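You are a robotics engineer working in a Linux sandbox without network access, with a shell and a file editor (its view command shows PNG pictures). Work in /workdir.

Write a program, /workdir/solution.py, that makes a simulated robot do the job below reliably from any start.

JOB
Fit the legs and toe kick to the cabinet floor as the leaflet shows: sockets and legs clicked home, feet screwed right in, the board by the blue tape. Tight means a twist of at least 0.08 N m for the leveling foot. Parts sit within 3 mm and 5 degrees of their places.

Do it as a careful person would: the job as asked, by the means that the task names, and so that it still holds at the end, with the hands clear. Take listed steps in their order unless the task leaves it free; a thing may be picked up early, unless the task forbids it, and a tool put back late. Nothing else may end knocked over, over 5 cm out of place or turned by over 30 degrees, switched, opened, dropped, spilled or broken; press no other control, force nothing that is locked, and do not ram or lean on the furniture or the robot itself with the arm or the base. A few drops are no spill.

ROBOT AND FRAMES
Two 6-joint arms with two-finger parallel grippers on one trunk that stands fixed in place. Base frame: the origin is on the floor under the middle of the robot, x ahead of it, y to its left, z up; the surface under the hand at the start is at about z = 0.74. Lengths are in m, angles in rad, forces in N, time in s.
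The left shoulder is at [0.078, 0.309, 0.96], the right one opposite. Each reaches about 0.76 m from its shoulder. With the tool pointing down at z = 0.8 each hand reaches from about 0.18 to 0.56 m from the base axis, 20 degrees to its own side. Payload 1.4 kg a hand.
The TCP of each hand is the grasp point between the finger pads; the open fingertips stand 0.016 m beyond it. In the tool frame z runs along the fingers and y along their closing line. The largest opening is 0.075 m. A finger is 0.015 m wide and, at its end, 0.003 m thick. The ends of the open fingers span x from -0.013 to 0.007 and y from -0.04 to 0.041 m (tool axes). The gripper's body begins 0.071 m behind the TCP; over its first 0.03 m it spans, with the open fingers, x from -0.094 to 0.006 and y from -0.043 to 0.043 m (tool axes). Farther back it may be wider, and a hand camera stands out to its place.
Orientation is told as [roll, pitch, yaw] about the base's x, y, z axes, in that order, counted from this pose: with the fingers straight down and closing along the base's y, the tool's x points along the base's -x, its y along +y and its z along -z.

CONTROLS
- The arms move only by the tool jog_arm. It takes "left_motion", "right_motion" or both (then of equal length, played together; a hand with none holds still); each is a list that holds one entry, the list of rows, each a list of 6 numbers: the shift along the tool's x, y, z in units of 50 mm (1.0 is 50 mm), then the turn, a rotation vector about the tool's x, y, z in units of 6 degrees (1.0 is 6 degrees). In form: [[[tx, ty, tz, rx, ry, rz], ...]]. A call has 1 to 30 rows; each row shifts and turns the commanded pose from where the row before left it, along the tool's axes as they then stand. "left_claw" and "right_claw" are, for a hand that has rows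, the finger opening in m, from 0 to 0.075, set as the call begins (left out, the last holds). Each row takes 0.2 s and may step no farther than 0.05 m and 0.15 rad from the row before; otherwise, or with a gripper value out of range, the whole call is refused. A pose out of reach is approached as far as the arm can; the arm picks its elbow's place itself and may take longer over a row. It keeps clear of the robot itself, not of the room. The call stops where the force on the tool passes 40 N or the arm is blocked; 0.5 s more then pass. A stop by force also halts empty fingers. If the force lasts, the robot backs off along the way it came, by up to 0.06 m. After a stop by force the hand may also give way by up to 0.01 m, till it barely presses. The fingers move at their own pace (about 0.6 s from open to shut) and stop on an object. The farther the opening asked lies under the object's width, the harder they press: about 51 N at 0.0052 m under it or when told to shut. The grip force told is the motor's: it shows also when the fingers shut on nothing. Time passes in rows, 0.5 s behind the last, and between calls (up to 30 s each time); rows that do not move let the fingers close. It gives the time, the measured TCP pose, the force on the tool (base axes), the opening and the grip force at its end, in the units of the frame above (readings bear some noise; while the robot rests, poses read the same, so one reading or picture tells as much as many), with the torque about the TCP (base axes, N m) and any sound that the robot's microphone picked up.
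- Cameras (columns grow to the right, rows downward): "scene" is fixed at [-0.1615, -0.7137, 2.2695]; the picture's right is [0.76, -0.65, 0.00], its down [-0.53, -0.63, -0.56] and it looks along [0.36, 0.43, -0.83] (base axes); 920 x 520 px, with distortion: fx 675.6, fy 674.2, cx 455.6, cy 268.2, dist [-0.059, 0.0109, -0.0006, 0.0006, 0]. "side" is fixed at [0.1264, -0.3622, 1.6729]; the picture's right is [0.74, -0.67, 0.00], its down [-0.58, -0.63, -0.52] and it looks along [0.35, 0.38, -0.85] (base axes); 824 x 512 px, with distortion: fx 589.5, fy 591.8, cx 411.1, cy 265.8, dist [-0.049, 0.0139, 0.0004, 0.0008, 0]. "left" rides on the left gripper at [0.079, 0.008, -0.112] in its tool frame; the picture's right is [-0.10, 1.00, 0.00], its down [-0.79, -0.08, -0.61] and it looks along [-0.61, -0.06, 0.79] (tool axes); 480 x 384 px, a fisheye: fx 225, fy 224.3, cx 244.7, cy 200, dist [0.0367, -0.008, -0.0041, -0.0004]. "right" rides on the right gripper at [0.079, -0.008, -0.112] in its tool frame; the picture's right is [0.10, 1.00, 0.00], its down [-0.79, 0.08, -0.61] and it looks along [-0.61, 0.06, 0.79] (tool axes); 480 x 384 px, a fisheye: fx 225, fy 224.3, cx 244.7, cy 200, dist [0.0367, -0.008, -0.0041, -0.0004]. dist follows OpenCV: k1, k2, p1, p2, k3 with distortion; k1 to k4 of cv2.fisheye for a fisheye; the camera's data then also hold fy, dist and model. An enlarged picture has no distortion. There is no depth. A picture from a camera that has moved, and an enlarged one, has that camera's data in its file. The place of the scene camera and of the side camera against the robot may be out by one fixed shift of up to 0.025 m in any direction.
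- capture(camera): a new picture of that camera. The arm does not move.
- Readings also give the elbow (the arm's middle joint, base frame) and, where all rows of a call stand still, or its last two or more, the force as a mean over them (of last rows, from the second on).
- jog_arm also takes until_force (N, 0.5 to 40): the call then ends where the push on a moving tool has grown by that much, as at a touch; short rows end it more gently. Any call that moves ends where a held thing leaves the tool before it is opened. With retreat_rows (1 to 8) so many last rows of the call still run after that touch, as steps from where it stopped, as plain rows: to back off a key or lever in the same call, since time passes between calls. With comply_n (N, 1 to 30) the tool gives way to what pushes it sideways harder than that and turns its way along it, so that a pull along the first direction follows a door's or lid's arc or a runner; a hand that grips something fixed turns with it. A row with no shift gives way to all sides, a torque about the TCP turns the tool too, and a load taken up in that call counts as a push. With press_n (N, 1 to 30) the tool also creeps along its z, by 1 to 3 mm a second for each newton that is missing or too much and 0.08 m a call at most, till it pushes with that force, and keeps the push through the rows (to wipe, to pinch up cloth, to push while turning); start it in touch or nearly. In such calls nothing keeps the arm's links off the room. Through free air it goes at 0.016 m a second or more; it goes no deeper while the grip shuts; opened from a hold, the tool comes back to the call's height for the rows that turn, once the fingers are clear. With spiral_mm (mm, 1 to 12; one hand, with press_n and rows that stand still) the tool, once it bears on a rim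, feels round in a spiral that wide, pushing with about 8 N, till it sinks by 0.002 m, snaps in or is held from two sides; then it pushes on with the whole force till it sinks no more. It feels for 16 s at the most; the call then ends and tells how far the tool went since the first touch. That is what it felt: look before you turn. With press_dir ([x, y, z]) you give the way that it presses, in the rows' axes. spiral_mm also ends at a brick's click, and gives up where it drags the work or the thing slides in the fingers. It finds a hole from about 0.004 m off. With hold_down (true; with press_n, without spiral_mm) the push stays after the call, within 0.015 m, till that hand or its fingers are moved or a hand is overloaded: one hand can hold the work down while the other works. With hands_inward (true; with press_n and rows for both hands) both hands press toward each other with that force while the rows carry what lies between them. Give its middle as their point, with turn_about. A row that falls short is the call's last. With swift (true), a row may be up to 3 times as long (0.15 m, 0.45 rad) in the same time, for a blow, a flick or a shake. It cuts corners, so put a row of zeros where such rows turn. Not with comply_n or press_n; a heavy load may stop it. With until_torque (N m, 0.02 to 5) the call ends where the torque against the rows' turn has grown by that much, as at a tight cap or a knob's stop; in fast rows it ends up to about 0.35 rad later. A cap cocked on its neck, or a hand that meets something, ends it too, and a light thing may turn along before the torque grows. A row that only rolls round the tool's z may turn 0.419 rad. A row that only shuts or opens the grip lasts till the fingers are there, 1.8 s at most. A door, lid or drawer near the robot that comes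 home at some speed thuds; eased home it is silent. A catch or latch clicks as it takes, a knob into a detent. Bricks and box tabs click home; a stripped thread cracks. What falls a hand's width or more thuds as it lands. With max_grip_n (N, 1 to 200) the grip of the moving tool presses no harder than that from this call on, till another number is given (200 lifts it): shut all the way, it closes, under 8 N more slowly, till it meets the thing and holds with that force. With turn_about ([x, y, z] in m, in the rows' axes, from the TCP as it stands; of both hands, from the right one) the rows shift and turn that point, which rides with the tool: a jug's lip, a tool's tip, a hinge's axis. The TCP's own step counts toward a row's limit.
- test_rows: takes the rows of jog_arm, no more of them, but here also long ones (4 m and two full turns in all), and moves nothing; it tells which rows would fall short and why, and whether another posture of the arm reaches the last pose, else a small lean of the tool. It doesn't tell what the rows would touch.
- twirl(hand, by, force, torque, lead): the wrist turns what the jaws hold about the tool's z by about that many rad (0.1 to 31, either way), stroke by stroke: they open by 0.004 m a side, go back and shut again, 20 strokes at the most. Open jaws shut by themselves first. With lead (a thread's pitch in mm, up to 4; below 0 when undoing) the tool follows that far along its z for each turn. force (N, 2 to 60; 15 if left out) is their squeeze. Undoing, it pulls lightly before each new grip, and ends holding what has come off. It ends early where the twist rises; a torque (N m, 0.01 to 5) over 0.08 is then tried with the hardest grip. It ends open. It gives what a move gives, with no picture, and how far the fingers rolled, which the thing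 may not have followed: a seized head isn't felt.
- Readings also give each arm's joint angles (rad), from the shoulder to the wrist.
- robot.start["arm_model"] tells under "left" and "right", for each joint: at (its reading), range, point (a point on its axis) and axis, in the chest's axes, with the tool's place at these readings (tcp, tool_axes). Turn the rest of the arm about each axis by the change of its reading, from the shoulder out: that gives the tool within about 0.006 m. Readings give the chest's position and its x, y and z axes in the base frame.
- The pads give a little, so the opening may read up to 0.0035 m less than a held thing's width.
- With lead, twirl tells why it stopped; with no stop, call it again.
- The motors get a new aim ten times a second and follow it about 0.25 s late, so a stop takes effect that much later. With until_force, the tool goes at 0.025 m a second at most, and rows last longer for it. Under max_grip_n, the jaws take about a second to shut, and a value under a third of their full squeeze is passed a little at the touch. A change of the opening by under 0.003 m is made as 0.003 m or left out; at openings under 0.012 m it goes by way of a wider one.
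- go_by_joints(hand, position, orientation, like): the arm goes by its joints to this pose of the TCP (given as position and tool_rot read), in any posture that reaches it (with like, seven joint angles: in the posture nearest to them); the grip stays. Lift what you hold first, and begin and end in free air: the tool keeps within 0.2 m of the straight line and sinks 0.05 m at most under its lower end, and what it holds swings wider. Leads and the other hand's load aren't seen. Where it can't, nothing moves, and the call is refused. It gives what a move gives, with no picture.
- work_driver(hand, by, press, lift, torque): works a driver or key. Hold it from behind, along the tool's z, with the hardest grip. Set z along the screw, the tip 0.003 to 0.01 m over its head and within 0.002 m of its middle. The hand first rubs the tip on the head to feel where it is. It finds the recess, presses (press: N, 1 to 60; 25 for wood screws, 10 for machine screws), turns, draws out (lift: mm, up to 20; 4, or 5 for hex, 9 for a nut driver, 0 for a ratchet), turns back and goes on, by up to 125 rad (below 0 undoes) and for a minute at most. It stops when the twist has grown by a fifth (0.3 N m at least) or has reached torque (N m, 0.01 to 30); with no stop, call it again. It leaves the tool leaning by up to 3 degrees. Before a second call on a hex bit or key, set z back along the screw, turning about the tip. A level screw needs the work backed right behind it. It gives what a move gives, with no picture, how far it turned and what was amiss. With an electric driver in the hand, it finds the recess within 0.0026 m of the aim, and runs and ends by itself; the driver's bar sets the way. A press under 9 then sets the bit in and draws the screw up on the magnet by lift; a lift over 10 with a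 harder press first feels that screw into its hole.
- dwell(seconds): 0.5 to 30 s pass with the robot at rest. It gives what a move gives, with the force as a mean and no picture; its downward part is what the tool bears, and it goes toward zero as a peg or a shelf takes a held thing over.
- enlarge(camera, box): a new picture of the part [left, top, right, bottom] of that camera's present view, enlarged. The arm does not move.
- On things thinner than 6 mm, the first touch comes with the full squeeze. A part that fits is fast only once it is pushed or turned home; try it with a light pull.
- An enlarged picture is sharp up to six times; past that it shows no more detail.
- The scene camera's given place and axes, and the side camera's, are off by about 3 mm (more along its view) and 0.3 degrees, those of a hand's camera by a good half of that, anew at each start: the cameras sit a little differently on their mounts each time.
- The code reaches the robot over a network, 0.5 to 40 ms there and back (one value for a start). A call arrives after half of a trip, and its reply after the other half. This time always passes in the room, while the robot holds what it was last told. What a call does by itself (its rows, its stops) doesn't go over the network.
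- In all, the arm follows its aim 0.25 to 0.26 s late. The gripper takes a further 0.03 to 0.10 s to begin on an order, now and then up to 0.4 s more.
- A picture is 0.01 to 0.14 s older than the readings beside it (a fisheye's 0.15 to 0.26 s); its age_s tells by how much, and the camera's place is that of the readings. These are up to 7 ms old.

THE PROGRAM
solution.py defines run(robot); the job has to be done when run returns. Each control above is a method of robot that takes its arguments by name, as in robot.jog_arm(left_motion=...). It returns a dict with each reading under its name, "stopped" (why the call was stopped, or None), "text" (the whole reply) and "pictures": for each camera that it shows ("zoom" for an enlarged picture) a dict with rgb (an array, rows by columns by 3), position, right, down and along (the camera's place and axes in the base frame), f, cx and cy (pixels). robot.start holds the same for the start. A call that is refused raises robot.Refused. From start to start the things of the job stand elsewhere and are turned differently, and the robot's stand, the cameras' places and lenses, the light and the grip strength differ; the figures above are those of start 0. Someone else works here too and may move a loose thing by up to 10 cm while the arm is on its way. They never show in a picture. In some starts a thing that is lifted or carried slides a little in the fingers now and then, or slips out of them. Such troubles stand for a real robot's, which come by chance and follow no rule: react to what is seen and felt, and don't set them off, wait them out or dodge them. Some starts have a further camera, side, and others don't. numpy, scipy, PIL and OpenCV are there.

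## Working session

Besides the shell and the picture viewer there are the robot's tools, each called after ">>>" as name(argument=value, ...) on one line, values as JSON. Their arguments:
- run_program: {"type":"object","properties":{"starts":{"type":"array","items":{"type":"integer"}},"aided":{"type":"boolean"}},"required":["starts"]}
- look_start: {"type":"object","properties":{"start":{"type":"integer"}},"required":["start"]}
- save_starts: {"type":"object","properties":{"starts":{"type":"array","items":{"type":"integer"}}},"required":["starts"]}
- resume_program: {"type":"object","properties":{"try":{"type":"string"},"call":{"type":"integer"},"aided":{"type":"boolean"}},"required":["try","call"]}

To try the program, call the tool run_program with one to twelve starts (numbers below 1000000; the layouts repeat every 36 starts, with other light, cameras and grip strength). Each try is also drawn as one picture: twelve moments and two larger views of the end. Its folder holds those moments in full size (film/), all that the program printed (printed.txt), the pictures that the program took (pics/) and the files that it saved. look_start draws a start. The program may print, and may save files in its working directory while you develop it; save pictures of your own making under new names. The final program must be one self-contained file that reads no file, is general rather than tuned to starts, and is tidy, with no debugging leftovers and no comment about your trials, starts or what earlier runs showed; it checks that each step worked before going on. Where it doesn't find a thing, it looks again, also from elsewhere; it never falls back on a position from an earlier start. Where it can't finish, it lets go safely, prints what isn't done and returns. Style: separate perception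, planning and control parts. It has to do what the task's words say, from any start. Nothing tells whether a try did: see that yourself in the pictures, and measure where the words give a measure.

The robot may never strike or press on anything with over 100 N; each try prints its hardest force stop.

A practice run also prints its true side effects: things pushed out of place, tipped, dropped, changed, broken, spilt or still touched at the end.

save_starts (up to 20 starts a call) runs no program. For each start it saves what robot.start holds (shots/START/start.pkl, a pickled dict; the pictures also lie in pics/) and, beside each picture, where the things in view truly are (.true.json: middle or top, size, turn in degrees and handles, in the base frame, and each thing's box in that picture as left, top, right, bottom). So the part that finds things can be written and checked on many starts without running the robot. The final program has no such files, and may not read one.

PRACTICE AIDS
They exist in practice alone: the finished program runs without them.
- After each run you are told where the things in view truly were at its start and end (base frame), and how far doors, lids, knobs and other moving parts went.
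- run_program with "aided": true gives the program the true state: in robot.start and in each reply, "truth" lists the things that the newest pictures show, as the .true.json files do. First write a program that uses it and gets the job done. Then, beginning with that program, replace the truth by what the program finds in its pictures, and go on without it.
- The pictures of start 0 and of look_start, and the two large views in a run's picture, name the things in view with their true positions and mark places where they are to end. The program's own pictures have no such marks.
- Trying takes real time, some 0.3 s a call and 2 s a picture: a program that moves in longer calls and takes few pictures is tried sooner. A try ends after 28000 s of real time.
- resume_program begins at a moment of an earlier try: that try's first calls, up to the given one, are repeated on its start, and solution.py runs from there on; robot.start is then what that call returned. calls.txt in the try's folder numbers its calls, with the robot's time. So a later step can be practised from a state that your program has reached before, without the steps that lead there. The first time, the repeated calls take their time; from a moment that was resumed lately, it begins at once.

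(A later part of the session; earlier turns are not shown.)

```bash
cd /workdir; cat src/c_plan.py
```

```text
# ======================================================================================
# Planning
# ======================================================================================

SLACK = 0.08  # joint travel kept in reserve
HOVER = 30 * MM  # height from which a part is approached
CAMERA = np.array([79, 0, -112]) * MM  # about where the hand's camera sits in the tool frame


def grasp_pose(height, pitch, depth, spin=0.0):
    """The tool's pose in a part's frame when the pads touch it at that height, depth past the TCP."""
    return turn("z", spin) @ shift(0, 0, height) @ turn("y", -pitch) @ FINGERS_DOWN @ shift(1 * MM, 0, -depth)


class Grasps:
    """The ways to hold a shape. poses[hold, spin] is the tool's pose in the shape's frame.

    A hold fixes the band that is gripped and the pitch of the fingers against the shape's axis. A band is given by
    its height, its width, the depth of the pads' touch (all in millimetres) and an extra cost. A round shape may be
    taken and set down at any spin about its axis; for another, the spin is part of the hold.
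    """

    def __init__(self, shape, bands, pitches):
        holds = list(itertools.product(bands, pitches))
        poses = np.array([grasp_pose(height * MM, pitch * DEG, depth * MM, SPINS) for (height, _, depth, _), pitch in holds])
        widths, costs = np.array([(width * MM, extra) for (_, width, _, extra), _ in holds]).T
        if not shape.round:
            poses, costs, widths = poses.reshape(-1, 1, 4, 4), costs.repeat(len(SPINS)), widths.repeat(len(SPINS))
        free = []
        for pose, width in zip(poses[:, 0], widths):
            balls = hand_balls(width + 6 * MM)
            free.append((shape.distance(apply(pose, balls[:, :3])) - balls[:, 3]).min() > 1.5 * MM)
        self.poses, self.costs, self.widths = poses[free], costs[free], widths[free]
        self.blind = unit(place_of(self.poses[:, 0] @ shift(*CAMERA)) - shape.middle)[:, 2] > np.cos(15 * DEG)  # it hides its own place


SPINS = np.arange(0, 360, 15) * DEG
PITCHES = [-50, -40, -30, -20, -10, 0, 10, 20, 28, 36, 44, 50, 55, 59, 64]
SIDEWAYS = [-135, -120, -105, -90, -75, -60, 70, 80, 90, 105, 120, 130, 140, 150]
GRASPS = {
    SOCKET: Grasps(SOCKET, [(33, 42, 6, 0), (36, 42, 9, 0.3), (16, 54, 10, 5)], PITCHES + SIDEWAYS + [180]),
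    FOOT: Grasps(FOOT, [(31.5, 50.5, 5, 0), (33, 50.5, 11, 1.5), (12, 22, 10, 5)], PITCHES + SIDEWAYS + [180]),
    LEG: Grasps(LEG, [(64, 32, 4, -0.6), (52, 32, 4, -0.8), (66, 32, 7, 0.2), (54, 32, 7, 0.1), (36, 32, 7, 0.3), (15, 32, 7, 0.6),
                      (60, 32, 12, 3), (28, 32, 12, 3)], PITCHES + SIDEWAYS),
    CLIP: Grasps(CLIP, [(11.5, 51, 7, -1.2), (14, 51, 7, 0), (9, 51, 7, 1), (15, 51, 11, 2.5)], PITCHES + SIDEWAYS + [-145, 160]),
}
STAGES = [(x, y) for x in (-100, -50, 0, 50, 100) for y in (-85, -20, 45)] + [(-165, 0), (165, 0)]
WIDE_STAGES = [(-60, -45), (60, -45), (-60, 35), (60, 35)]
BORES = {CLIP: (21.5 * MM, 18 * MM), SOCKET: (16.4 * MM, 43 * MM), FOOT: (15.7 * MM, 38 * MM), LEG: (11.5 * MM, 80 * MM)}
BOARD_OPENING, LEAVING_OPENING = 60 * MM, 38 * MM
HANDLING = 4.0  # cost of setting a part down and taking it again


def squared(thing):
    """The pose of a thing; a round one that is not upright is spun so that its y axis is level."""
    axis = thing.pose[:3, 2]
    if not thing.shape.round or abs(axis[2]) > 0.97:
        return thing.pose
    return shift(*place_of(thing.pose)) @ turn("z", np.arctan2(axis[1], axis[0])) @ turn("y", np.arccos(axis[2]))


def spun_like(pose, model):
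    """The pose, spun about its z axis to come as near as it can to the model's orientation."""
    result = moved(model, np.r_[0, 0, 0, turn_between(model[:3, 2], pose[:3, 2])])
    result[:3, 3] = place_of(pose)
    return result


@dataclass
class Load:
    """A thing in the hand, with its pose in the tool frame."""
    thing: Thing
    seat: np.ndarray
    width: float


@dataclass
class Move:
    """One hand takes a thing by a grasp and brings it to the goal: its home, or else a stage on the way."""
    cost: float
    arm: object
    thing: Thing
    grasp: np.ndarray
    width: float
    goal: np.ndarray
    final: bool


def opening_for(width, tight=False):
    return min(WIDEST, width + (10 if tight else 20) * MM)


PARKED = np.array([-1.0, -0.15, 1.8, 1.25, np.pi / 2, 0.0])


def link_balls(linkage, joints):
    """Centres and radii of balls along the forearm and the wrist."""
    places = linkage.joint_places(joints)
    shares = np.array([(1, 0, 0), (0.75, 0.25, 0), (0.5, 0.5, 0), (0.25, 0.75, 0), (0, 1, 0), (0, 0, 1)])
    return shares @ places, np.full(len(shares), 42 * MM)


class Planner:
    def __init__(self, world, arms):
        self.world, self.arms = world, arms
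        self.random = np.random.default_rng(1)

    def clearance(self, arm, joints, opening, without=(), load=None, limit=40 * MM, alone=False):
        """For each row of joints, the least gap between the arm, with its load, and everything else.

        If it is to work alone, the other arm is thought to be parked.
        """
        tools = arm.linkage.true_pose(joints)
        balls = hand_balls(opening)
        balls[len(FINGER_BALLS) * 2:, 3] += 4 * MM
        if load:
            edges = load.thing.shape.edges[:, :3]
            balls = np.vstack([balls, np.pad(apply(load.seat, edges[::1 + len(edges) // 150]), ((0, 0), (0, 1)))])
        links, link_radii = link_balls(arm.linkage, joints)
        points = np.concatenate([apply(tools, balls[:, :3]), links], 1)
        radii = np.broadcast_to(np.r_[balls[:, 3], link_radii], points.shape[:2])
        heights = points[..., 2] - radii
        gaps = np.clip(heights - self.world.ground, np.minimum(heights - TABLE_Z, 3 * MM), limit)
        low, high = points.min((0, 1)), points.max((0, 1))
        for thing in self.world.things(without):
            corners = apply(thing.pose, thing.shape.corners)
            start, end = corners.min(0) - limit - 45 * MM, corners.max(0) + limit + 45 * MM
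            if (start < high).all() and (end > low).all():
                near = ((points > start) & (points < end)).all(-1)
                gap = thing.shape.distance(apply(inverse(thing.pose), points[near])) - radii[near]
                gaps[near] = np.minimum(gaps[near], gap)
        gaps = gaps.min(1)
        hand = slice(2 * len(FINGER_BALLS) - 1, -len(link_radii))
        for other in self.arms:
            joints_now = joints if other is arm else (PARKED if alone and not other.load else other.joints)[None]
            elbow, base = other.linkage.joint_places(joints_now)[:, :1], other.linkage.base
            bodies = base - [0, 0, 0.05] + np.linspace(0, 1, 5)[:, None] * (elbow - base + [0, 0, 0.05])
            if other is not arm:
                other_hand = apply(other.linkage.true_pose(joints_now), np.vstack([BODY_BALLS[[1, 10, 12, 14, 19], :3], np.zeros(3)]))
                bodies = np.concatenate([bodies, link_balls(other.linkage, joints_now)[0], other_hand], 1)
            mine = hand if other is arm else slice(hand.start, None)
            distances = np.linalg.norm(points[:, mine, None] - bodies[:, None], axis=-1) - radii[:, mine, None]
            distances[..., :2] -= 22 * MM  # the shoulder is stouter than the links
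            gaps = np.minimum(gaps, distances.min((1, 2)) - 50 * MM)
        return gaps

    def pose_costs(self, arm, tools, opening, rise, without=(), reserve=1.0):
        """Cost of having the tool at each pose and going straight up from it; infinite where that can't be.

        A plan keeps the whole reserve of joint travel and room; a move that is under way may use some of it up.
        """
        joints = arm.linkage.read_joints(np.stack([tools, shift(0, 0, rise / 2) @ tools, shift(0, 0, rise) @ tools]))
        room = arm.linkage.slack(joints).min(0)
        costs, able = np.full(room.shape, np.inf), (room > reserve * SLACK) & (tools[..., 2, 2] < -0.3)
        if able.any():
            joints = joints[:, able]
            gaps = self.clearance(arm, joints.reshape(-1, 6), opening, without, limit=12 * MM, alone=True).reshape(3, -1).min(0)
            bend = joints[..., 2].min(0) - Linkage.BEND
            lean = np.arccos(-tools[able][:, 2, 2].clip(-1, 1))
            awkward = (6 * np.maximum(0.35 - room[able], 0) ** 2 + 8 * np.maximum(0.8 - bend, 0) ** 2 + 80 * np.maximum(0.45 - bend, 0) ** 2
                       + 0.1 * joints[0, :, 5] ** 2 + 0.5 * (joints[0, :, 4] - np.pi / 2) ** 2 + (lean / (40 * DEG)) ** 2)
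            costs[able] = np.where(gaps > (3 * reserve - 1.5) * MM, awkward + ((12 * MM - gaps) / (6 * MM)) ** 2, np.inf)
        return costs

    def roomy_costs(self, arm, tools, width, rise, without=(), reserve=1.0):
        """Costs of tool poses round a thing of that width, and the opening that goes with each."""
        openings = np.array([opening_for(width), opening_for(width, tight=True)])
        costs = np.array([self.pose_costs(arm, tools, opening, rise, without, reserve) for opening in openings])
        costs[1] += 1.5
        return costs.min(0), openings[costs.argmin(0)]

    @staticmethod
    def press_costs(arm, tools, home):
        """Cost of pressing a part home with the tool at each pose: the soft wrist needs travel in hand for that."""
        joints = arm.linkage.read_joints(tools)
        gives = Linkage.MOTOR_GIVE * arm.linkage.torques(joints, -28 * UP, place_of(inverse(tools) @ home))
        return 60 * np.maximum((np.abs(gives) - arm.linkage.room(joints, gives))[..., 3:].max(-1) + 0.01, 0)

    def grasp_costs(self, arm, thing, pose, rise, tight=False):
        """Cost of each hold and spin on the thing, were it at the pose."""
        grasps = GRASPS[thing.shape]
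        costs = np.full(grasps.poses.shape[:2], np.inf)
        for width in np.unique(grasps.widths):
            rows = grasps.widths == width
            tools = pose @ grasps.poses[rows]
            costs[rows] = (self.roomy_costs(arm, tools, width, rise, [thing])[0] if tight else
                           self.pose_costs(arm, tools, opening_for(width), rise, [thing]))
        middle = apply(pose, thing.shape.middle)
        sights = place_of(pose @ grasps.poses @ shift(*CAMERA)).reshape(-1, 3) - middle
        return costs + 15 * (ROBOT_BEAM.entry(middle, sights, -15 * MM) < 1).reshape(costs.shape)

    def stages(self, thing, lying=False):
        """Free poses on the panel in which a part can be set down."""
        shape, poses = thing.shape, []
        if shape is BOARD:
            return [level(self.world.panel.pose, PANEL_Z)]
        rests = [rest for rest in shape.rests if 1 < lean_of(rest) < 3] if lying else shape.rests[:1]
        yaws = np.arange(0, 360, 30 if lying else 360 if shape.round else 45) * DEG
        for spot, rest, yaw in itertools.product(WIDE_STAGES if lying else STAGES, rests, yaws):
            pose = shape.resting(apply(self.world.panel.pose, np.r_[spot, 0] * MM), PANEL_Z, rest, yaw)
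            points = apply(pose, shape.corners)
            if all(other.shape.distance(apply(inverse(other.pose), points)).min() > 20 * MM
                   for other in self.world.things([thing, self.world.panel])):
                poses.append(pose)
        return poses

    def next_move(self, things, home, shuffle=0.0):
        """The first move on the cheapest way of one of the things to the home pose, by up to three stages; None if there is none.

        Costs are shaken by the shuffle, so that another way is tried after a setback.
        """
        sample_part, shape = things[0], things[0].shape
        grasps = GRASPS[shape]

        def table(thing, pose, rise, tight=False):
            costs = np.array([self.grasp_costs(arm, thing, pose, rise, tight) for arm in self.arms])
            return costs + shuffle * (self.random.random(costs.shape) + self.random.random(costs.shape[:2] + (1,)))

        takes = np.array([table(thing, squared(thing), HOVER, True) for thing in things]) + grasps.costs[:, None]
        goals = [home]
        fits = table(sample_part, home, DEPTH[shape] + 20 * MM, True)
        if shape in CLICKING:
            fits += [self.press_costs(arm, home @ grasps.poses, home) for arm in self.arms]
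        puts = [fits.min(-1) + grasps.blind * DEPTH[shape] / (15 * MM)]
        ahead = [1.5 * puts[0]]
        for lying in (False, True):
            if (takes.min(-1)[:, None] + ahead).min() < HANDLING * (1.5 + lying):
                break
            stages = self.stages(sample_part, lying)
            goals += stages
            puts += [table(sample_part, pose, HOVER).min(-1) + lying for pose in stages]
            ahead = np.array([1.5 * puts[0]] + [np.inf + put for put in puts[1:]])
            for _ in range(3):
                onward = (np.array(puts) + grasps.costs + ahead.min(0)).min((1, 2))
                ahead[1:] = (np.array(puts) + HANDLING + onward[:, None, None])[1:]
        totals = takes + np.min(ahead, 0)[..., None]
        if np.isinf(totals.min()):
            return None
        which, side, hold, spin = np.unravel_index(totals.argmin(), totals.shape)
        goal = np.array(ahead)[:, side, hold].argmin()
        things[which].pose = squared(things[which])
        return Move(totals.min(), self.arms[side], things[which], grasps.poses[hold, spin], grasps.widths[hold], goals[goal], goal == 0)

    def spin_for(self, arm, goal, rise, pressed=False):
        """The goal pose of the arm's load, spun as suits the arm best, and the opening with which to let go there."""
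        load = arm.load
        goals = goal @ turn("z", np.arange(0, 360, 5 if load.thing.shape.round else 360) * DEG)
        costs, openings = self.roomy_costs(arm, goals @ inverse(load.seat), load.width, rise, reserve=0.0)
        if pressed:
            costs += self.press_costs(arm, goals @ inverse(load.seat), goal)
        if np.isinf(costs.min()):
            raise Setback(f"the {load.thing.shape.name} sits awry in the hand")
        return goals[costs.argmin()], openings[costs.argmin()]

    def resting_place(self, arm):
        """The stage on which the arm can best set its load down."""
        load, spins = arm.load, turn("z", SPINS if arm.load.thing.shape.round else np.zeros(1))
        for lying in (False, True):
            stages = self.stages(load.thing, lying)
            costs = [self.roomy_costs(arm, stage @ spins @ inverse(load.seat), load.width, 22 * MM, reserve=0.3)[0].min()
                     for stage in stages]
            if np.isfinite(costs).any():
                return stages[np.argmin(costs)]
        raise Setback(f"there is no place to set the {load.thing.shape.name} down")

    def stroke(self, foot):
        """The arm, the grasp at the start and the angle of the longest clockwise stroke on a fitted foot."""
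        step, best = 5 * DEG, (-np.inf,)
        spins = -np.arange(0, 4 * np.pi - 1e-6, step)
        for arm, pitch in itertools.product(self.arms, np.arange(-20, 41, 5) * DEG):
            grasps = grasp_pose(FOOT_GRIP, pitch, 5 * MM, spins[:len(spins) // 2])
            costs = np.tile(self.pose_costs(arm, foot.pose @ grasps, opening_for(FOOT_WIDTH), 12 * MM, [foot]), 2)
            for first, count in itertools.product(range(len(grasps)), range(7, 26, 3)):
                merit = 2.5 * np.log(count - 1) - costs[first:first + count].mean() - 0.5 * costs[first:first + count].max()
                if merit > best[0]:
                    best = merit, arm, grasps[first], (count - 1) * step
        if len(best) == 1:
            raise Setback("no hand can turn the foot")
        return best[1:]

    def rake(self, things):
        """A thing, an arm, the pose in which its shut fingers hook that thing, and the shift that draws it nearer."""
        best = (np.inf,)
        for thing, arm in itertools.product(things, self.arms):
            bearing = np.arctan2(*(thing.middle - arm.linkage.base)[1::-1])
            for heading in bearing + np.array([0, -15, 15, -30, 30]) * DEG:
                outward, axis = np.array([np.cos(heading), np.sin(heading), 0]), thing.pose[:3, 2]
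                if abs(axis[2]) > 0.8 and thing.shape in BORES:
                    radius, height = BORES[thing.shape]
                    hooks = [apply(thing.pose, height * UP) - radius * outward]
                else:
                    across = unit(np.cross(axis, UP)) * np.sign(np.cross(axis, UP) @ outward)
                    hooks = [thing.middle + along * MM * axis + 16 * MM * unit(0.7 * across + UP) for along in (-25, 0, 25)]
                tools = np.array([shift(*hook) @ turn("z", heading) @ turn("y", -pitch * DEG) @ FINGERS_DOWN
                                  @ shift(-6 * MM, 0, -5 * MM) @ turn("z", roll * DEG) for hook, pitch, roll in
                                  itertools.product(hooks, (40, 48, 54, 60, 66), (-90, -60, -30, 0, 30, 60, 90))])
                for length in (70 * MM, 50 * MM, 30 * MM):
                    draw = shift(*-length * outward)
                    points = np.vstack([apply(shift(*-share * length * outward) @ thing.pose, thing.shape.corners) for share in (0.5, 1)])
                    gap = min(other.shape.distance(apply(inverse(other.pose), points)).min() for other in self.world.things([thing]))
                    costs = (sum(self.pose_costs(arm, poses, 0.0, 25 * MM, [thing]) for poses in (tools, draw @ tools))
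                             + 300 * max(8 * MM - gap, 0) - 30 * length + 4 * abs(heading - bearing) + self.random.random(len(tools)))
                    if costs.min() < best[0]:
                        best = costs.min(), thing, arm, tools[costs.argmin()], -length * outward
        if len(best) == 1:
            raise Setback(f"a {things[0].shape.name} is out of reach")
        return best[1:]

    def panel_pull(self):
        """An arm, the pose in which its shut fingers hook the panel, and the shift that brings the board's place well within reach.

        None where the panel is near enough as it lies, or has no room to move.
        """
        panel = self.world.panel
        across = panel.pose[:3, 1]
        far = min((place_of(self.world.home(BOARD, None)) - arm.linkage.base for arm in self.arms), key=np.linalg.norm) @ across
        others = np.vstack([apply(thing.pose, thing.shape.edges[:, :3]) for thing in self.world.things([panel])])
        lengths = [length for length in np.arange(min(far - 0.505, 38 * MM), 8 * MM, -5 * MM)
                   if PANEL.distance(apply(inverse(shift(*-length * across) @ panel.pose), others)).min() > 8 * MM]
        best = (np.inf,)
        for arm in self.arms if lengths else ():
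            bearing = np.arctan2(*(apply(panel.pose, np.array([0, 0.135, 0])) - arm.linkage.base)[1::-1])
            choices = np.array(list(itertools.product((-12, 0, 12), (145, 149, 153, 157), range(10, 56, 5), range(-90, 91, 30))))
            along, behind, pitch, roll = (choices * [MM, MM, DEG, DEG]).T
            tips = place_of(panel.pose @ shift(along, behind, -12 * MM))
            tools = shift(*tips.T) @ turn("z", bearing) @ turn("y", -pitch) @ FINGERS_DOWN @ shift(*-FINGERTIP) @ turn("z", roll)
            costs = self.pose_costs(arm, tools, 0.0, 25 * MM) + 100 * (behind - 0.145) + (pitch / (25 * DEG)) ** 2 + 40 * np.abs(along)
            if costs.min() < best[0]:
                best = costs.min(), arm, tools[costs.argmin()], -lengths[0] * across
        return best[1:] or None

    def board_move(self, board):
        """The board's move, and the skewed grasp with which it is first taken; None if it is out of reach.

        Far out, the fingers can't stand parallel to the board: it is pinched askew, between the tip of one finger
        and the pad of the other, and swings into line.
        """
        best, balls, home = (np.inf,), hand_balls(BOARD_OPENING), self.world.home(BOARD, None)
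        skews, leans = np.arange(-39, 40, 3) * DEG, np.arange(-8, 8.1, 1) * DEG
        depths = np.interp(np.abs(skews), [0, 20 * DEG], [30 * MM, 23 * MM])  # of the lower fingertip under the board's top
        pivots = shift(0, 0, 88 * MM - depths / 2)
        inward = shift(0, 0, (depths * np.cos(skews) - 12 * MM * np.abs(np.sin(skews))) / 2 - FINGERTIP[2])
        for arm, along, spin, pitch in itertools.product(self.arms, np.arange(-120, 121, 30) * MM, (0, np.pi), np.arange(-20, 61, 10) * DEG):
            hand = shift(along, 0, 0) @ grasp_pose(0, pitch, 0, spin)
            grasps, pinches = pivots @ hand @ inward, pivots @ turn("x", skews) @ hand @ inward
            takes = self.pose_costs(arm, board.pose @ pinches, BOARD_OPENING, 30 * MM, [board]) + (skews / (14 * DEG)) ** 2
            takes[(BOARD.distance(apply(pinches, balls[:, :3])) - balls[:, 3]).min(1) < 4 * MM] = np.inf
            if np.isfinite(takes.min()):
                grasp, goals = grasps[takes.argmin()], home @ turn("x", leans)
                puts = self.pose_costs(arm, goals @ grasp, LEAVING_OPENING, DEPTH[BOARD] + 8 * MM, [board]) + (leans / (2 * DEG)) ** 2
                cost = puts.min() + takes.min() + (along / (35 * MM)) ** 2 + self.random.random() / 2
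                if cost < best[0]:
                    best = cost, Move(cost, arm, board, grasp, 12 * MM, goals[puts.argmin()], True), pinches[takes.argmin()]
        return best[1:] or None

    def board_lean(self, arm):
        """The least lean against its home with which the arm can put in the board that it holds."""
        leans = turn("x", np.arange(-8, 8.1, 0.5) * DEG)
        tools = self.world.home(BOARD, None) @ leans @ inverse(arm.load.seat)
        costs = self.pose_costs(arm, tools, LEAVING_OPENING, DEPTH[BOARD] + 8 * MM, reserve=0.5) + (leans[:, 2, 1] / (1.5 * DEG)) ** 2
        if np.isinf(costs.min()):
            raise Setback("the board sits awry in the hand")
        return leans[costs.argmin()]

    def board_shift(self, board):
        """The shift that brings a board from its stand to the free strip of table along the panel."""
        panel = self.world.panel.pose
        gap = PANEL.distance(apply(inverse(panel) @ board.pose, BOARD.corners)).min()
        return max(gap - 12 * MM, 26 * MM) * board.pose[:3, 1] * -np.sign(board.pose[:3, 1] @ panel[:3, 1])

    def end_touch(self, arm, board):
        """The pose, in the board's frame, in which the arm's shut fingertips touch its end, and the direction in which they press."""
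        side, near = np.sign([board.pose[1, 0] * arm.linkage.base[1], apply(inverse(board.pose), arm.linkage.base)[1]])
        lean, toe, spin = np.array(list(itertools.product(range(0, 61, 5), range(26, 45, 4), (-90, 90)))).T * DEG
        tools = (shift(side * 208 * MM, 0, 68 * MM) @ turn("x", -near * lean) @ turn("y", side * toe) @ turn("z", spin)
                 @ FINGERS_DOWN @ shift(*-FINGERTIP))
        costs = (toe / (25 * DEG)) ** 2 + sum(self.pose_costs(arm, pose @ shift(side * 6 * MM, 0, 0) @ tools, 0.0, 35 * MM)
                                              for pose in (board.pose, shift(*self.board_shift(board)) @ board.pose))
        if np.isinf(costs.min()):
            raise Setback(f"the {arm.side} hand can't reach its end of the board")
        return tools[costs.argmin()], np.array([-side, 0, 0])

    def ring_touch(self, arm, hole):
        """The pose, in the frame of a clip's home, in which the arm's shut fingertips touch the back of its ring; None if there is none."""
        home = self.world.home(CLIP, hole)
        choices = np.array(list(itertools.product((0, -15, 15), range(-45, 46, 15), range(20, 71, 10), range(-120, 121, 30))))
        side, heading, pitch, roll = choices.T * DEG
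        tools = turn("z", np.pi / 2 + heading) @ turn("y", -pitch) @ FINGERS_DOWN @ turn("z", roll)
        corners = apply(tools, SHUT_TIPS)
        weights = np.exp(corners[..., 1:2] / MM)
        tips = (weights * corners).sum(1) / weights.sum(1)
        tools = turn("z", side) @ shift(*(np.array([0, -25.5, 13]) * MM - tips).T) @ tools
        costs = self.pose_costs(arm, home @ shift(0, -5 * MM, -5 * MM) @ tools, 0.0, 15 * MM) + (side / (15 * DEG)) ** 2 + 0.3 * heading ** 2
        return tools[costs.argmin()] if np.isfinite(costs.min()) else None

    def ring_touches(self):
        """Rounds in which both clips' rings are touched: in one by a hand each if that can be, else one after the other."""
        touches = {(arm, hole): touch for arm in self.arms for hole in CLIP_HOLES if (touch := self.ring_touch(arm, hole)) is not None}
        pairs = list(zip(self.arms, CLIP_HOLES))
        if all(pair in touches for pair in pairs):
            return [{pair: touches[pair] for pair in pairs}]
        return [{pair: touches[pair]} for hole in CLIP_HOLES for pair in [pair for pair in touches if pair[1] == hole][:1]]

    @staticmethod
    def above(arm, tool, rise):
        """The tool's pose, raised by as much of the rise as the arm can."""
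        poses = shift(0, 0, np.linspace(0, rise, 12)) @ tool
        slack = arm.linkage.slack(arm.linkage.read_joints(poses))
        return poses[np.flatnonzero(slack >= min(SLACK / 2, slack[0]))[-1]]

    def route(self, arm, goal, opening):
        """Joint angles along a free way from where the arm is to the goal's joint angles, with the gaps on it."""
        linkage, start = arm.linkage, arm.joints

        def lifted(joints, rise, pull):
            pose = linkage.forward(joints)
            inward = unit((linkage.base - place_of(pose)) * [1, 1, 0])
            for extra in np.arange(0, 0.13, 0.02):
                result = linkage.backward(shift(*(rise * UP + (pull + extra) * inward)) @ pose)
                if linkage.slack(result) > min(SLACK, linkage.slack(joints)):
                    return result
            return joints

        def weigh(vias):
            corners = np.array([start, *vias, goal])
            way = np.vstack([np.linspace(a, b, 2 + int(np.abs(b - a).max() / 0.06 + 60 * np.linalg.norm(
                place_of(linkage.forward(a)) - place_of(linkage.forward(b)))), endpoint=False) for a, b in zip(corners, corners[1:])] + [goal])
            gaps = self.clearance(arm, way, opening, load=arm.load)
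            steps = np.linalg.norm(twist_between(linkage.forward(way[:-1]), linkage.forward(way[1:])) * [1, 1, 1, 0.12, 0.12, 0.12], axis=1)
            drops = np.maximum(place_of(linkage.forward(way[1:]) @ arm.load.seat)[:, 2] - TABLE_Z - 50 * MM, 0) if arm.load else 0.0
            tight = min(gaps[0] - 1.5 * MM, gaps[-1] - 1.5 * MM, 5 * MM) - gaps.min()
            return steps @ (1 + ((40 * MM - gaps[1:]) / (9 * MM)) ** 2 + drops / (12 * MM)) + (tight > 0) * (20 + 1000 * tight), way, gaps

        ways = [weigh([])]
        if ways[0][2].min() < 35 * MM:
            lifts = [(0.02, 0), (0.045, 0), (0.08, 0), (0.13, 0), (0.08, 0.06), (0.16, 0.1)]
            ends = [[lifted(joints, *lift) for lift in lifts] for joints in (start, goal)]
            ways += [weigh([a, b]) for a, b in zip(*ends)] + [weigh([a]) for a in ends[0][:4] + ends[1][:4]]
            for _ in range(60):
                if min(way[0] for way in ways) < 20:
                    break
                a, b = (end[self.random.integers(len(lifts))] for end in ends)
                middle = np.clip((a + b) / 2 + self.random.normal(0, 0.35, 6), linkage.low(a) + SLACK, Linkage.HIGH - SLACK)
                ways.append(weigh([a, middle, b]))
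        cost, way, gaps = min(ways, key=lambda way: way[0])
        if cost > 35:
            raise Setback(f"the {arm.side} arm has no free way")
        return way, gaps

    def viewpoint(self, arm, point, distance, bearing=0.0, slant=25 * DEG, roll=0.0, hiders=(), alone=True):
        """Joint angles from which the hand's camera shows the point clear of the fingers and of the hiders.

        The sight should run outward from the shoulder, turned by the bearing and slanted from the vertical.
        """
        outward = np.arctan2(*(point - arm.linkage.base)[1::-1])
        wishes = np.array([bearing, slant, roll, distance])
        offsets = np.array(list(itertools.product(np.arange(-60, 61, 15) * DEG, np.arange(-24, 49, 8) * DEG,
                                                  np.arange(-40, 41, 20) * DEG, distance * np.array([-0.3, -0.15, 0, 0.15, 0.3, 0.5]))))
        bearings, slants, rolls, distances = (wishes + offsets).T
        cameras = (shift(*point) @ turn("z", outward + bearings) @ turn("y", -slants) @ FINGERS_DOWN @ turn("z", np.pi / 2 + rolls)
                   @ shift(0, 0, -distances) @ turn("x", -22 * DEG))
        joints = arm.linkage.read_joints(cameras @ inverse(arm.mount))
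        costs = ((offsets / [45 * DEG, 20 * DEG, 40 * DEG, 0.25 * distance]) ** 2).sum(1)
        costs += 25 * np.maximum(Linkage.BEND + 0.75 - joints[:, 2], 0) ** 2
        for thing in [*hiders, self.world.fixtures[0]]:
            local = inverse(thing.pose)
            costs += 10 * (thing.shape.entry(apply(local, point), (place_of(cameras) - point) @ thing.pose[:3, :3], -10 * MM) < 1)
        able = np.flatnonzero(arm.linkage.slack(joints) > 1.5 * SLACK)
        able = able[np.argsort(costs[able])[:150]]
        if len(able):
            gaps = self.clearance(arm, joints[able], WIDEST, load=arm.load, alone=alone)
            if gaps.max() > 25 * MM:
                best = able[np.argmax(gaps > 25 * MM)]
                return costs[best], joints[best]
        return np.inf, None
```

```bash
cd /workdir; cat src/d_act.py src/g_job.py
```

```text
# ======================================================================================
# Control
# ======================================================================================


def jog(ways, **options):
    """Send the motors' aim of one arm, or of both at once, through poses. Returns why it stopped early, if it did."""
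    for arm, poses in ways.items():
        steps = inverse(np.array([arm.aim, *poses[:-1]])) @ np.array(poses)
        rows = np.c_[place_of(steps) / (50 * MM), rotation_vector(steps) / (6 * DEG)]
        options[f"{arm.side}_motion"] = [rows.round(6).tolist()]
    reply = next(iter(ways)).call("jog_arm", **options)
    for arm, poses in ways.items():
        arm.note(reply)
        arm.aim = arm.read_pose if reply["stopped"] else poses[-1]
    return reply["stopped"]


class Arm:
    """Moves one arm and reads its senses. aim is the pose that its motors were last told."""

    def __init__(self, robot, side):
        self.robot, self.side, self.linkage = robot, side, Linkage(side)
        self.load, self.clicks, self.pops, self.stalls = None, 0, 0, 0
        self.note(robot.start)
        self.aim, self.lag, self.bend = self.read_pose, np.zeros(6), np.zeros(6)
        picture = robot.capture(camera=side)["pictures"][side]
        self.mount = inverse(self.read_pose) @ picture_pose(picture)
        self.lens = View(picture, self.linkage, self.mount, self.width)

    def call(self, control, **arguments):
        try:
            return getattr(self.robot, control)(**arguments)
        except self.robot.Refused as refusal:
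            raise Setback(f"the robot refused a call ({refusal})") from refusal

    def note(self, reply):
        def reading(name):
            return reply.get(f"{self.side}_{name}")

        self.read_pose = shift(*reading("position"))
        self.read_pose[:3, :3] = Rotation.from_euler("xyz", reading("tool_rot")).as_matrix() @ FINGERS_DOWN[:3, :3]
        self.force, self.torque = np.array(reading("mean force") or reading("force")), np.array(reading("wrist_torque"))
        self.width, self.joints = reading("width"), self.linkage.backward(self.read_pose)
        snaps, pops = (str(reply.get("heard")).count(sound) for sound in ("snap", "pop"))
        self.clicks, self.pops = self.clicks + snaps - pops, self.pops + pops

    @property
    def pose(self):
        return self.linkage.true_pose(self.joints - self.bend)

    def play(self, poses, claw=None, rest=2, **options):
        """Send the motors' aim through these poses, a row each. Returns why it stopped early, if it did."""
        corners = [self.aim, *map(self.linkage.within_reach, poses)]
        poses = [pose for start, end in zip(corners, corners[1:]) for pose in between(start, end, 45 * MM, 0.145)] or [self.aim]
        poses += poses[-1:] * rest
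        if claw is not None:
            options[f"{self.side}_claw"] = float(np.clip(claw, 0, WIDEST))
        for first in range(0, len(poses), 30):
            if stopped := jog({self: poses[first:first + 30]}, **options):
                return stopped
        return None

    def glide(self, aim, step=12 * MM, **options):
        """Take the motors' aim straight to a new one."""
        return self.play(between(self.aim, aim, step, 5 * step), **options)

    def reading_at(self, pose):
        return self.linkage.forward(self.linkage.read_joints(pose))

    def steer(self, pose, step=12 * MM, dip=0.0, **options):
        """Move by as much as the tool is off the pose, whatever lies between the motors' aim and their reading.

        With a dip the tool comes down from at least that far above, so that the joints' friction has the same sense each time.
        """
        aim = moved(self.aim, twist_between(self.read_pose, self.reading_at(pose)))
        if not dip:
            return self.glide(aim, step, **options)
        above = shift(0, 0, max(dip, self.aim[2, 3] - aim[2, 3] - 3 * MM)) @ aim
        return self.play(between(self.aim, above, step, 5 * step) + between(above, aim, step, 5 * step), **options)

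    def tare(self):
        """Take note of the motors' lag while the tool touches nothing. A great one means that the robot has given up the aim."""
        if np.linalg.norm(place_of(self.aim) - place_of(self.read_pose)) > 10 * MM:
            self.aim = self.read_pose
        self.lag = twist_between(self.read_pose, self.aim)

    def aim_for(self, pose, push, point, lag):
        """The aim with which the hand is at a pose while it pushes with a point of its tool frame.

        It leads by as much as the joints give; the push is cut down where the wrist has no room for that.
        """
        linkage = self.linkage
        joints = linkage.read_joints(pose)
        torques = linkage.torques(joints, push, point)
        torques *= np.clip((linkage.room(joints, torques) / (linkage.MOTOR_GIVE * np.abs(torques) + 1e-9))[3:].min(), 0, 1)
        self.bend = linkage.LINK_GIVE * torques
        return moved(linkage.forward(joints + linkage.MOTOR_GIVE * torques + self.bend), lag)

    def bear(self, poses, pushes, point, lags, **options):
        """Lead the hand through poses while it pushes with a point of its tool frame."""
        aims = [self.aim_for(pose, push, point, lag) for pose, push, lag in zip(poses, pushes, lags)]
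        return self.play(between(self.aim, aims[0], (3 + np.linalg.norm(pushes[0]) / 5) * MM, 4 * DEG) + aims[1:], **options)

    def relax(self):
        """Take the push off whatever the hand bears on."""
        for _ in range(2):
            aim, self.bend = moved(self.linkage.forward(self.joints - self.bend), self.lag), np.zeros(6)
            self.glide(aim, step=8 * MM, rest=0)

    def grip(self, force=200):
        self.play([], claw=0.0, rest=4, max_grip_n=force)

    def holds(self, width):
        return -4.5 * MM < self.width - width < 3 * MM

    def body(self):
        """The arm as things that may stand in the other camera's way."""
        links = link_balls(self.linkage, self.joints)[0]
        return [Thing(HAND, self.pose)] + [Thing(LINK, shift(*centre)) for centre in links]

    def travel(self, way, gaps, claw=None):
        """Follow a row of joint angles, slowly where the gaps are small. Returns whether the tool got to its end."""
        self.tare()
        poses = self.linkage.forward(way)
        twists = twist_between(poses[:-1], poses[1:])
        lengths = np.maximum(np.linalg.norm(twists[:, :3], axis=1), 0.25 * np.linalg.norm(twists[:, 3:], axis=1))
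        rows = np.r_[0, np.cumsum(lengths / np.clip(0.8 * np.minimum(gaps[:-1], gaps[1:]), 8 * MM, 30 * MM))]
        marks = np.linspace(0, rows[-1], 2 + int(rows[-1]))[1:]
        poses = self.linkage.forward(np.stack([np.interp(marks, rows, angles) for angles in way.T], -1))
        stopped = self.play(poses, claw)
        self.stalls = 0 if np.linalg.norm(place_of(poses[-1]) - place_of(self.read_pose)) < 15 * MM else self.stalls + 1
        if stopped:
            raise Setback(f"the {self.side} arm did not get through ({stopped})")
        return not self.stalls

    def unwind(self, joints):
        """Go by the joints to a posture, for an arm that no longer follows its rows."""
        pose, self.stalls = self.linkage.forward(joints), 0
        angles = Rotation.from_matrix((pose @ inverse(FINGERS_DOWN))[:3, :3]).as_euler("xyz")
        self.note(self.call("go_by_joints", hand=self.side, position=place_of(pose).tolist(), orientation=angles.tolist(),
                            like=np.insert(joints, 2, 0).tolist()))
        self.aim = self.read_pose

    def view(self, point=None, radius=0.0):
        """The whole picture of the hand's camera, or an enlarged one round a point."""
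        if point is None:
            return View(self.call("capture", camera=self.side)["pictures"][self.side], self.linkage, self.mount, self.width)
        local = apply(inverse(self.linkage.camera_pose(self.joints, self.mount)), point)
        half = np.clip(radius * self.lens.focal[0] / np.linalg.norm(local), 30, 150)
        middle = np.clip(self.lens.pixels_of(local), half, self.lens.size - half)
        box = [int(round(side)) for side in (*(middle - half), *(middle + half))]
        return View(self.call("enlarge", camera=self.side, box=box)["pictures"]["zoom"], self.linkage, self.mount, self.width)


class Plunge:
    """A hand's straight way down from where it is. It pushes with a point that is given in its tool frame."""

    def __init__(self, arm, point, down=-UP):
        arm.tare()
        self.arm, self.point, self.down, self.start = arm, point, down, arm.pose

    @property
    def depth(self):
        return (apply(self.arm.pose, self.point) - apply(self.start, self.point)) @ self.down

    def go(self, depth, force=0.0, asides=np.zeros((1, 3)), **options):
        """Go to a depth and push on from there; shifts to the side come with the push that it takes to slide."""
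        poses = shift(*(depth * self.down + asides).T) @ self.start
        return self.arm.bear(poses, force * (self.down + asides / (6 * MM)), self.point, [self.arm.lag] * len(poses), **options)

    def press(self, force, done=lambda: False):
        """Raise the push step by step, to that force or until it is done."""
        for push in np.minimum(np.arange(5, force + 10, 5), force):
            if done() or self.go(self.depth, push):
                return

    def wiggle(self, force, radius):
        """Circle under a push, so that a part that bears on a rim or is wedged finds its way in."""
        share = np.linspace(0, 1, 22)[:, None]
        asides = radius * np.sin(np.pi * share) ** 0.7 * np.c_[np.cos(5 * np.pi * share), np.sin(5 * np.pi * share), 0 * share]
        self.go(self.depth, force, asides)
        self.go(self.depth, force)


class Nudge:
    """A hand's small and exact moves with a load, which allow for the sag and the friction of each joint."""

    TRIALS = np.array([0.5, 0.6, 0.8, 1.6, 1.6, 1.6]) * DEG * np.array(list(itertools.product((-1, 1), repeat=6)))

    def __init__(self, arm):
        """Learn both from a move of all joints to and fro in free air, in the senses that swing the load least."""
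        linkage, corners = arm.linkage, apply(arm.load.seat, arm.load.thing.shape.corners)
        middle, lags = linkage.backward(arm.aim), []
        swings = apply(linkage.forward(middle + self.TRIALS), corners) - apply(arm.aim, corners)
        trial = self.TRIALS[np.linalg.norm(swings, axis=2).max(1).argmin()]
        for sense in (1, -1, 0):
            arm.glide(linkage.forward(middle + sense * trial), step=3 * MM, rest=3)
            lags.append(linkage.backward(arm.aim) - arm.joints)
        self.arm, self.sag, self.friction = arm, (lags[0] + lags[1]) / 2, np.abs(lags[0] - lags[1]) / 2

    def to(self, goal, push=np.zeros(3)):
        """Bring the load to a pose, where it is to push so with its origin."""
        arm, linkage = self.arm, self.arm.linkage
        joints = linkage.read_joints(goal @ inverse(arm.load.seat))
        torques = linkage.torques(joints, push, place_of(arm.load.seat))
        arm.bend = linkage.LINK_GIVE * torques
        senses = np.clip((joints + arm.bend - arm.joints) / (0.03 * DEG), -1, 1)
        arm.glide(linkage.forward(joints + self.sag + self.friction * senses + linkage.MOTOR_GIVE * torques + arm.bend), step=3 * MM)

    def rest(self, push=np.zeros(3)):
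        """Leave the hand where it is with just that push, and with no strain that its joints' friction would not hold."""
        arm, linkage = self.arm, self.arm.linkage
        torques, arm.bend = linkage.torques(arm.joints, push, place_of(arm.load.seat)), np.zeros(6)
        arm.glide(linkage.forward(arm.joints + self.sag + linkage.MOTOR_GIVE * torques), step=3 * MM)


class Clamp:
    """Both hands, holding the board by its ends between their shut fingertips. Each presses in its own direction."""

    def __init__(self, inwards):
        for arm in inwards:
            arm.tare()
        self.inwards, self.starts, self.state = inwards, {arm: arm.pose for arm in inwards}, np.zeros(6)

    @property
    def closure(self):
        """By how much the fingertips have come nearer to each other."""
        return sum((apply(arm.pose, FINGERTIP) - apply(self.starts[arm], FINGERTIP)) @ inward for arm, inward in self.inwards.items())

    def go(self, offset, closing, squeeze, lift=0.0):
        """Shift both hands by an offset from their start, each closer to the other by so much, and with these forces."""
        state = np.r_[offset, closing, squeeze, lift]
        count = int(np.clip(np.abs((state - self.state) / [5 * MM, 5 * MM, 2 * MM, 3 * MM, 2, 1]).max(), 4, 28))
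        states, self.state = [*np.linspace(self.state, state, count + 1)[1:], state, state], state

        def aim(arm, inward, state):
            pose = shift(*state[:3] + state[3] * inward) @ self.starts[arm]
            return arm.linkage.within_reach(arm.aim_for(pose, state[4] * inward + state[5] * UP, FINGERTIP, arm.lag))

        if jog({arm: [aim(arm, inward, state) for state in states] for arm, inward in self.inwards.items()}):
            raise Setback("the hands were stopped while they held the board")


class Crank:
    """A hand's clockwise swing round the axis of a foot's home, which is true to its camera's view at a few angles."""

    def __init__(self, arm, home, grasp, sweep, height):
        arm.tare()
        self.arm, self.home, self.grasp, self.sweep = arm, home, grasp, sweep
        self.point = apply(inverse(grasp), FOOT_GRIP * UP)
        self.angle, self.height, self.push, self.twists = 0.0, height, 0.0, [0.05]
        self.marks = np.linspace(0, sweep, 2 + int(sweep / (45 * DEG)))
        self.lags = np.tile(arm.lag, (len(self.marks), 1))

    def tool(self, home, angle, height):
        return home @ shift(0, 0, height) @ turn("z", -angle) @ self.grasp

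    def swing(self, angle, height=None, **options):
        """Swing to an angle, and to the grasp on a foot that stands that high over its home."""
        count, height = 2 + int(abs(angle - self.angle) / (8 * DEG)), self.height if height is None else height
        angles, heights = np.linspace((self.angle, self.height), (angle, height), count).T
        lags = np.stack([np.interp(angles, self.marks, column) for column in self.lags.T], -1)
        self.angle, self.height = angle, height
        if self.arm.bear(self.tool(self.home, angles, heights), [-self.push * UP] * count, self.point, lags, **options):
            raise Setback("the hand was stopped while it turned a foot")

    def miss(self, home):
        """The twist by which the hand is off its place round a home that its camera shows there."""
        return twist_between(self.arm.read_pose, self.arm.reading_at(self.tool(home, self.angle, self.height)))

    def rehearse(self, see_home):
        """Swing with open fingers, and learn at each mark how the aim must differ from the plan."""
        for gain, index in itertools.product((1.0, 0.5), np.roll(range(len(self.marks)), -1)):
            self.swing(self.marks[index])
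            self.lags[slice(index, None) if index and gain == 1 else index] += gain * self.miss(see_home())

    def stroke(self, steps, push):
        """Grip the foot, turn it by each of the steps under a push, let go and swing back. Notes the twist after each step."""
        first = self.angle
        self.arm.grip(12 + 1.5 * push)
        if not self.arm.holds(FOOT_WIDTH):
            raise Setback("the fingers missed the foot")
        self.push = push
        for step in steps:
            self.swing(self.angle + step, max(self.height - step * THREAD_PITCH / (2 * np.pi), 0), rest=0)
            self.twists.append(self.arm.torque[2])
        self.push = 0.0
        self.swing(self.angle - Linkage.MOTOR_GIVE[5] * max(self.twists[-1] - 0.08, 0), rest=0)
        self.swing(self.angle, claw=opening_for(FOOT_WIDTH), rest=2)
        self.swing(first)

    @property
    def added_twist(self):
        """By how much the twist has lately stood over that of the free run."""
        return np.mean(self.twists[-2:]) - np.percentile(self.twists, 30)


# ======================================================================================
# The job
# ======================================================================================


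class Job:
    """Takes the leaflet's steps in their order, and goes on after a setback."""

    TRIES = 8

    def __init__(self, robot):
        self.world = World()
        self.arms = [Arm(robot, side) for side in ("left", "right")]
        self.planner = Planner(self.world, self.arms)
        self.scout = Scout(self.world, self.arms, self.planner)
        self.fitter = Fitter(self.world, self.planner, self.scout)

    @property
    def holder(self):
        return next((arm for arm in self.arms if arm.load), None)

    # ---------------------------------------------------------------- the steps

    def prepare(self, attempt):
        self.scout.learn_arms()
        self.scout.survey()

    def make_room(self, attempt):
        """Draw the panel nearer where its far side is at the end of the arms' reach."""
        pull = None if attempt else self.planner.panel_pull()
        if pull:
            self.fitter.pull_panel(*pull)

    def bring(self, shape, hole, attempt):
        """Make one move toward having a part of that shape in its place."""
        if self.world.last_seen is not None or not self.world.at_hand(shape):
            self.scout.look_into(shape, hole)
            self.scout.find_missing()
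        for thing in self.world.at_hand(shape):
            self.scout.learn_ends(thing)
        things = [thing for thing in self.world.at_hand(shape) if thing.ends_known]
        if not things:
            raise Setback(f"no {shape.name} is at hand")
        self.world.move_panel(level(self.world.panel.pose, PANEL_Z))
        home = self.world.home(shape, hole)
        in_place = [thing for thing in things if np.linalg.norm((thing.middle - place_of(home))[:2]) < 30 * MM]
        on_panel = [thing for thing in things if self.world.support(thing.middle) == PANEL_Z]
        moves = (self.planner.next_move(choice, home, attempt) for choice in (in_place, on_panel, things) if choice)
        move = next(filter(None, moves), None)
        if move is None:
            self.fitter.rake(*self.planner.rake(things))
        elif move.final and shape in CLICKING and attempt % 3 < 2 and move.thing.sunk_into(home):
            self.fitter.press_again(move, hole)
        else:
            self.fitter.take(move)
            if move.final:
                self.fitter.insert(move.arm, hole, 1.2 if attempt or shape is FOOT else 0.5)
            else:
                self.fitter.set_down(move.arm, move.goal)

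    def fit(self, shape, hole, attempt):
        for _ in range(8):
            if (shape, hole) not in self.world.fitted:
                self.bring(shape, hole, attempt)
        if (shape, hole) not in self.world.fitted:
            raise Setback(f"no {shape.name} could be brought to its place")
        if shape is FOOT:
            self.fitter.screw(hole)

    def take_board(self, attempt):
        """Take the board; one that no hand can take from its stand is first drawn nearer."""
        for drawn in (False, True):
            board = self.scout.find_board(touched=drawn or attempt > 0)
            plan = self.planner.board_move(board)
            if plan and self.fitter.take_board(*plan):
                return
            if not drawn:
                self.fitter.draw_board(board, 16 + 1.5 * attempt)
        raise Setback("the board could not be taken")

    def fit_board(self, attempt):
        """Take the board and put it in; one that is in hand from an earlier try is taken anew only now and then."""
        if attempt % 4 == 3 and self.holder:
            self.fitter.put_aside(self.holder)
        if not self.holder:
            self.take_board(attempt)
        self.fitter.insert_board(self.holder)

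    # ---------------------------------------------------------------- their order

    def undone(self):
        """The parts that are not yet home, in the leaflet's order; within one kind, the far places come first."""
        def reach(hole):
            return min(np.linalg.norm(place_of(self.world.home(BOARD, hole)) - arm.linkage.base) for arm in self.arms)

        return [(shape, hole) for shape, holes in PLACES.items()
                for hole in (sorted(holes, key=reach, reverse=True) if self.world.panel else holes)
                if (shape, hole) not in self.world.fitted or shape is FOOT and hole not in self.world.screwed]

    def recover(self):
        """Free the hands after a setback, and find again what has gone astray."""
        for arm in self.arms:
            if arm.load and arm.width < arm.load.width and not arm.holds(arm.load.width):
                self.world.last_seen, arm.load = place_of(arm.pose), None
            self.fitter.back_off(arm)
            if arm.stalls > 2 and not arm.load:
                arm.unwind(PARKED)
        if self.world.panel:
            self.scout.check_panel()
        for arm in self.arms:
            if arm.load and arm.load.thing.shape is not BOARD:
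                self.fitter.put_aside(arm)

    def persist(self, step, *args):
        """Try a step until it works; returns whether it did."""
        for attempt in range(self.TRIES):
            try:
                if attempt:
                    self.recover()
                step(*args, attempt)
                return True
            except (Setback, ValueError) as setback:
                print(f"Setback: {setback}.")
        return False

    def work(self):
        for _ in range(2 * len(self.undone())):
            if any(arm.pops for arm in self.arms):
                self.persist(lambda attempt: self.scout.check_clicked())
            if not self.undone():
                return
            shape, hole = self.undone()[0]
            if not (self.persist(self.fit_board) if shape is BOARD else self.persist(self.fit, shape, hole)):
                return

    def withdraw(self, attempt):
        """Bring the hands clear of the work, after setting down what they hold."""
        for arm in self.arms:
            if arm.load:
                self.fitter.back_off(arm)
                self.fitter.put_aside(arm)
            self.fitter.back_off(arm)
            self.scout.park(arm)

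    def give_up(self):
        for arm in self.arms:
            with suppress(Setback):
                if arm.load:
                    self.fitter.lower_and_let_go(arm)
                self.fitter.back_off(arm)

    def report(self):
        for shape, hole in self.undone():
            print(f"Not done: the {shape.name}" + (f" at the {hole} hole." if hole else "."))
        if not self.undone():
            print("Done: the sockets, clips, legs, feet and the board are fitted.")


def run(robot):
    job = Job(robot)
    if job.persist(job.prepare) and job.persist(job.make_room):
        job.work()
    if not job.persist(job.withdraw):
        job.give_up()
    job.report()
```

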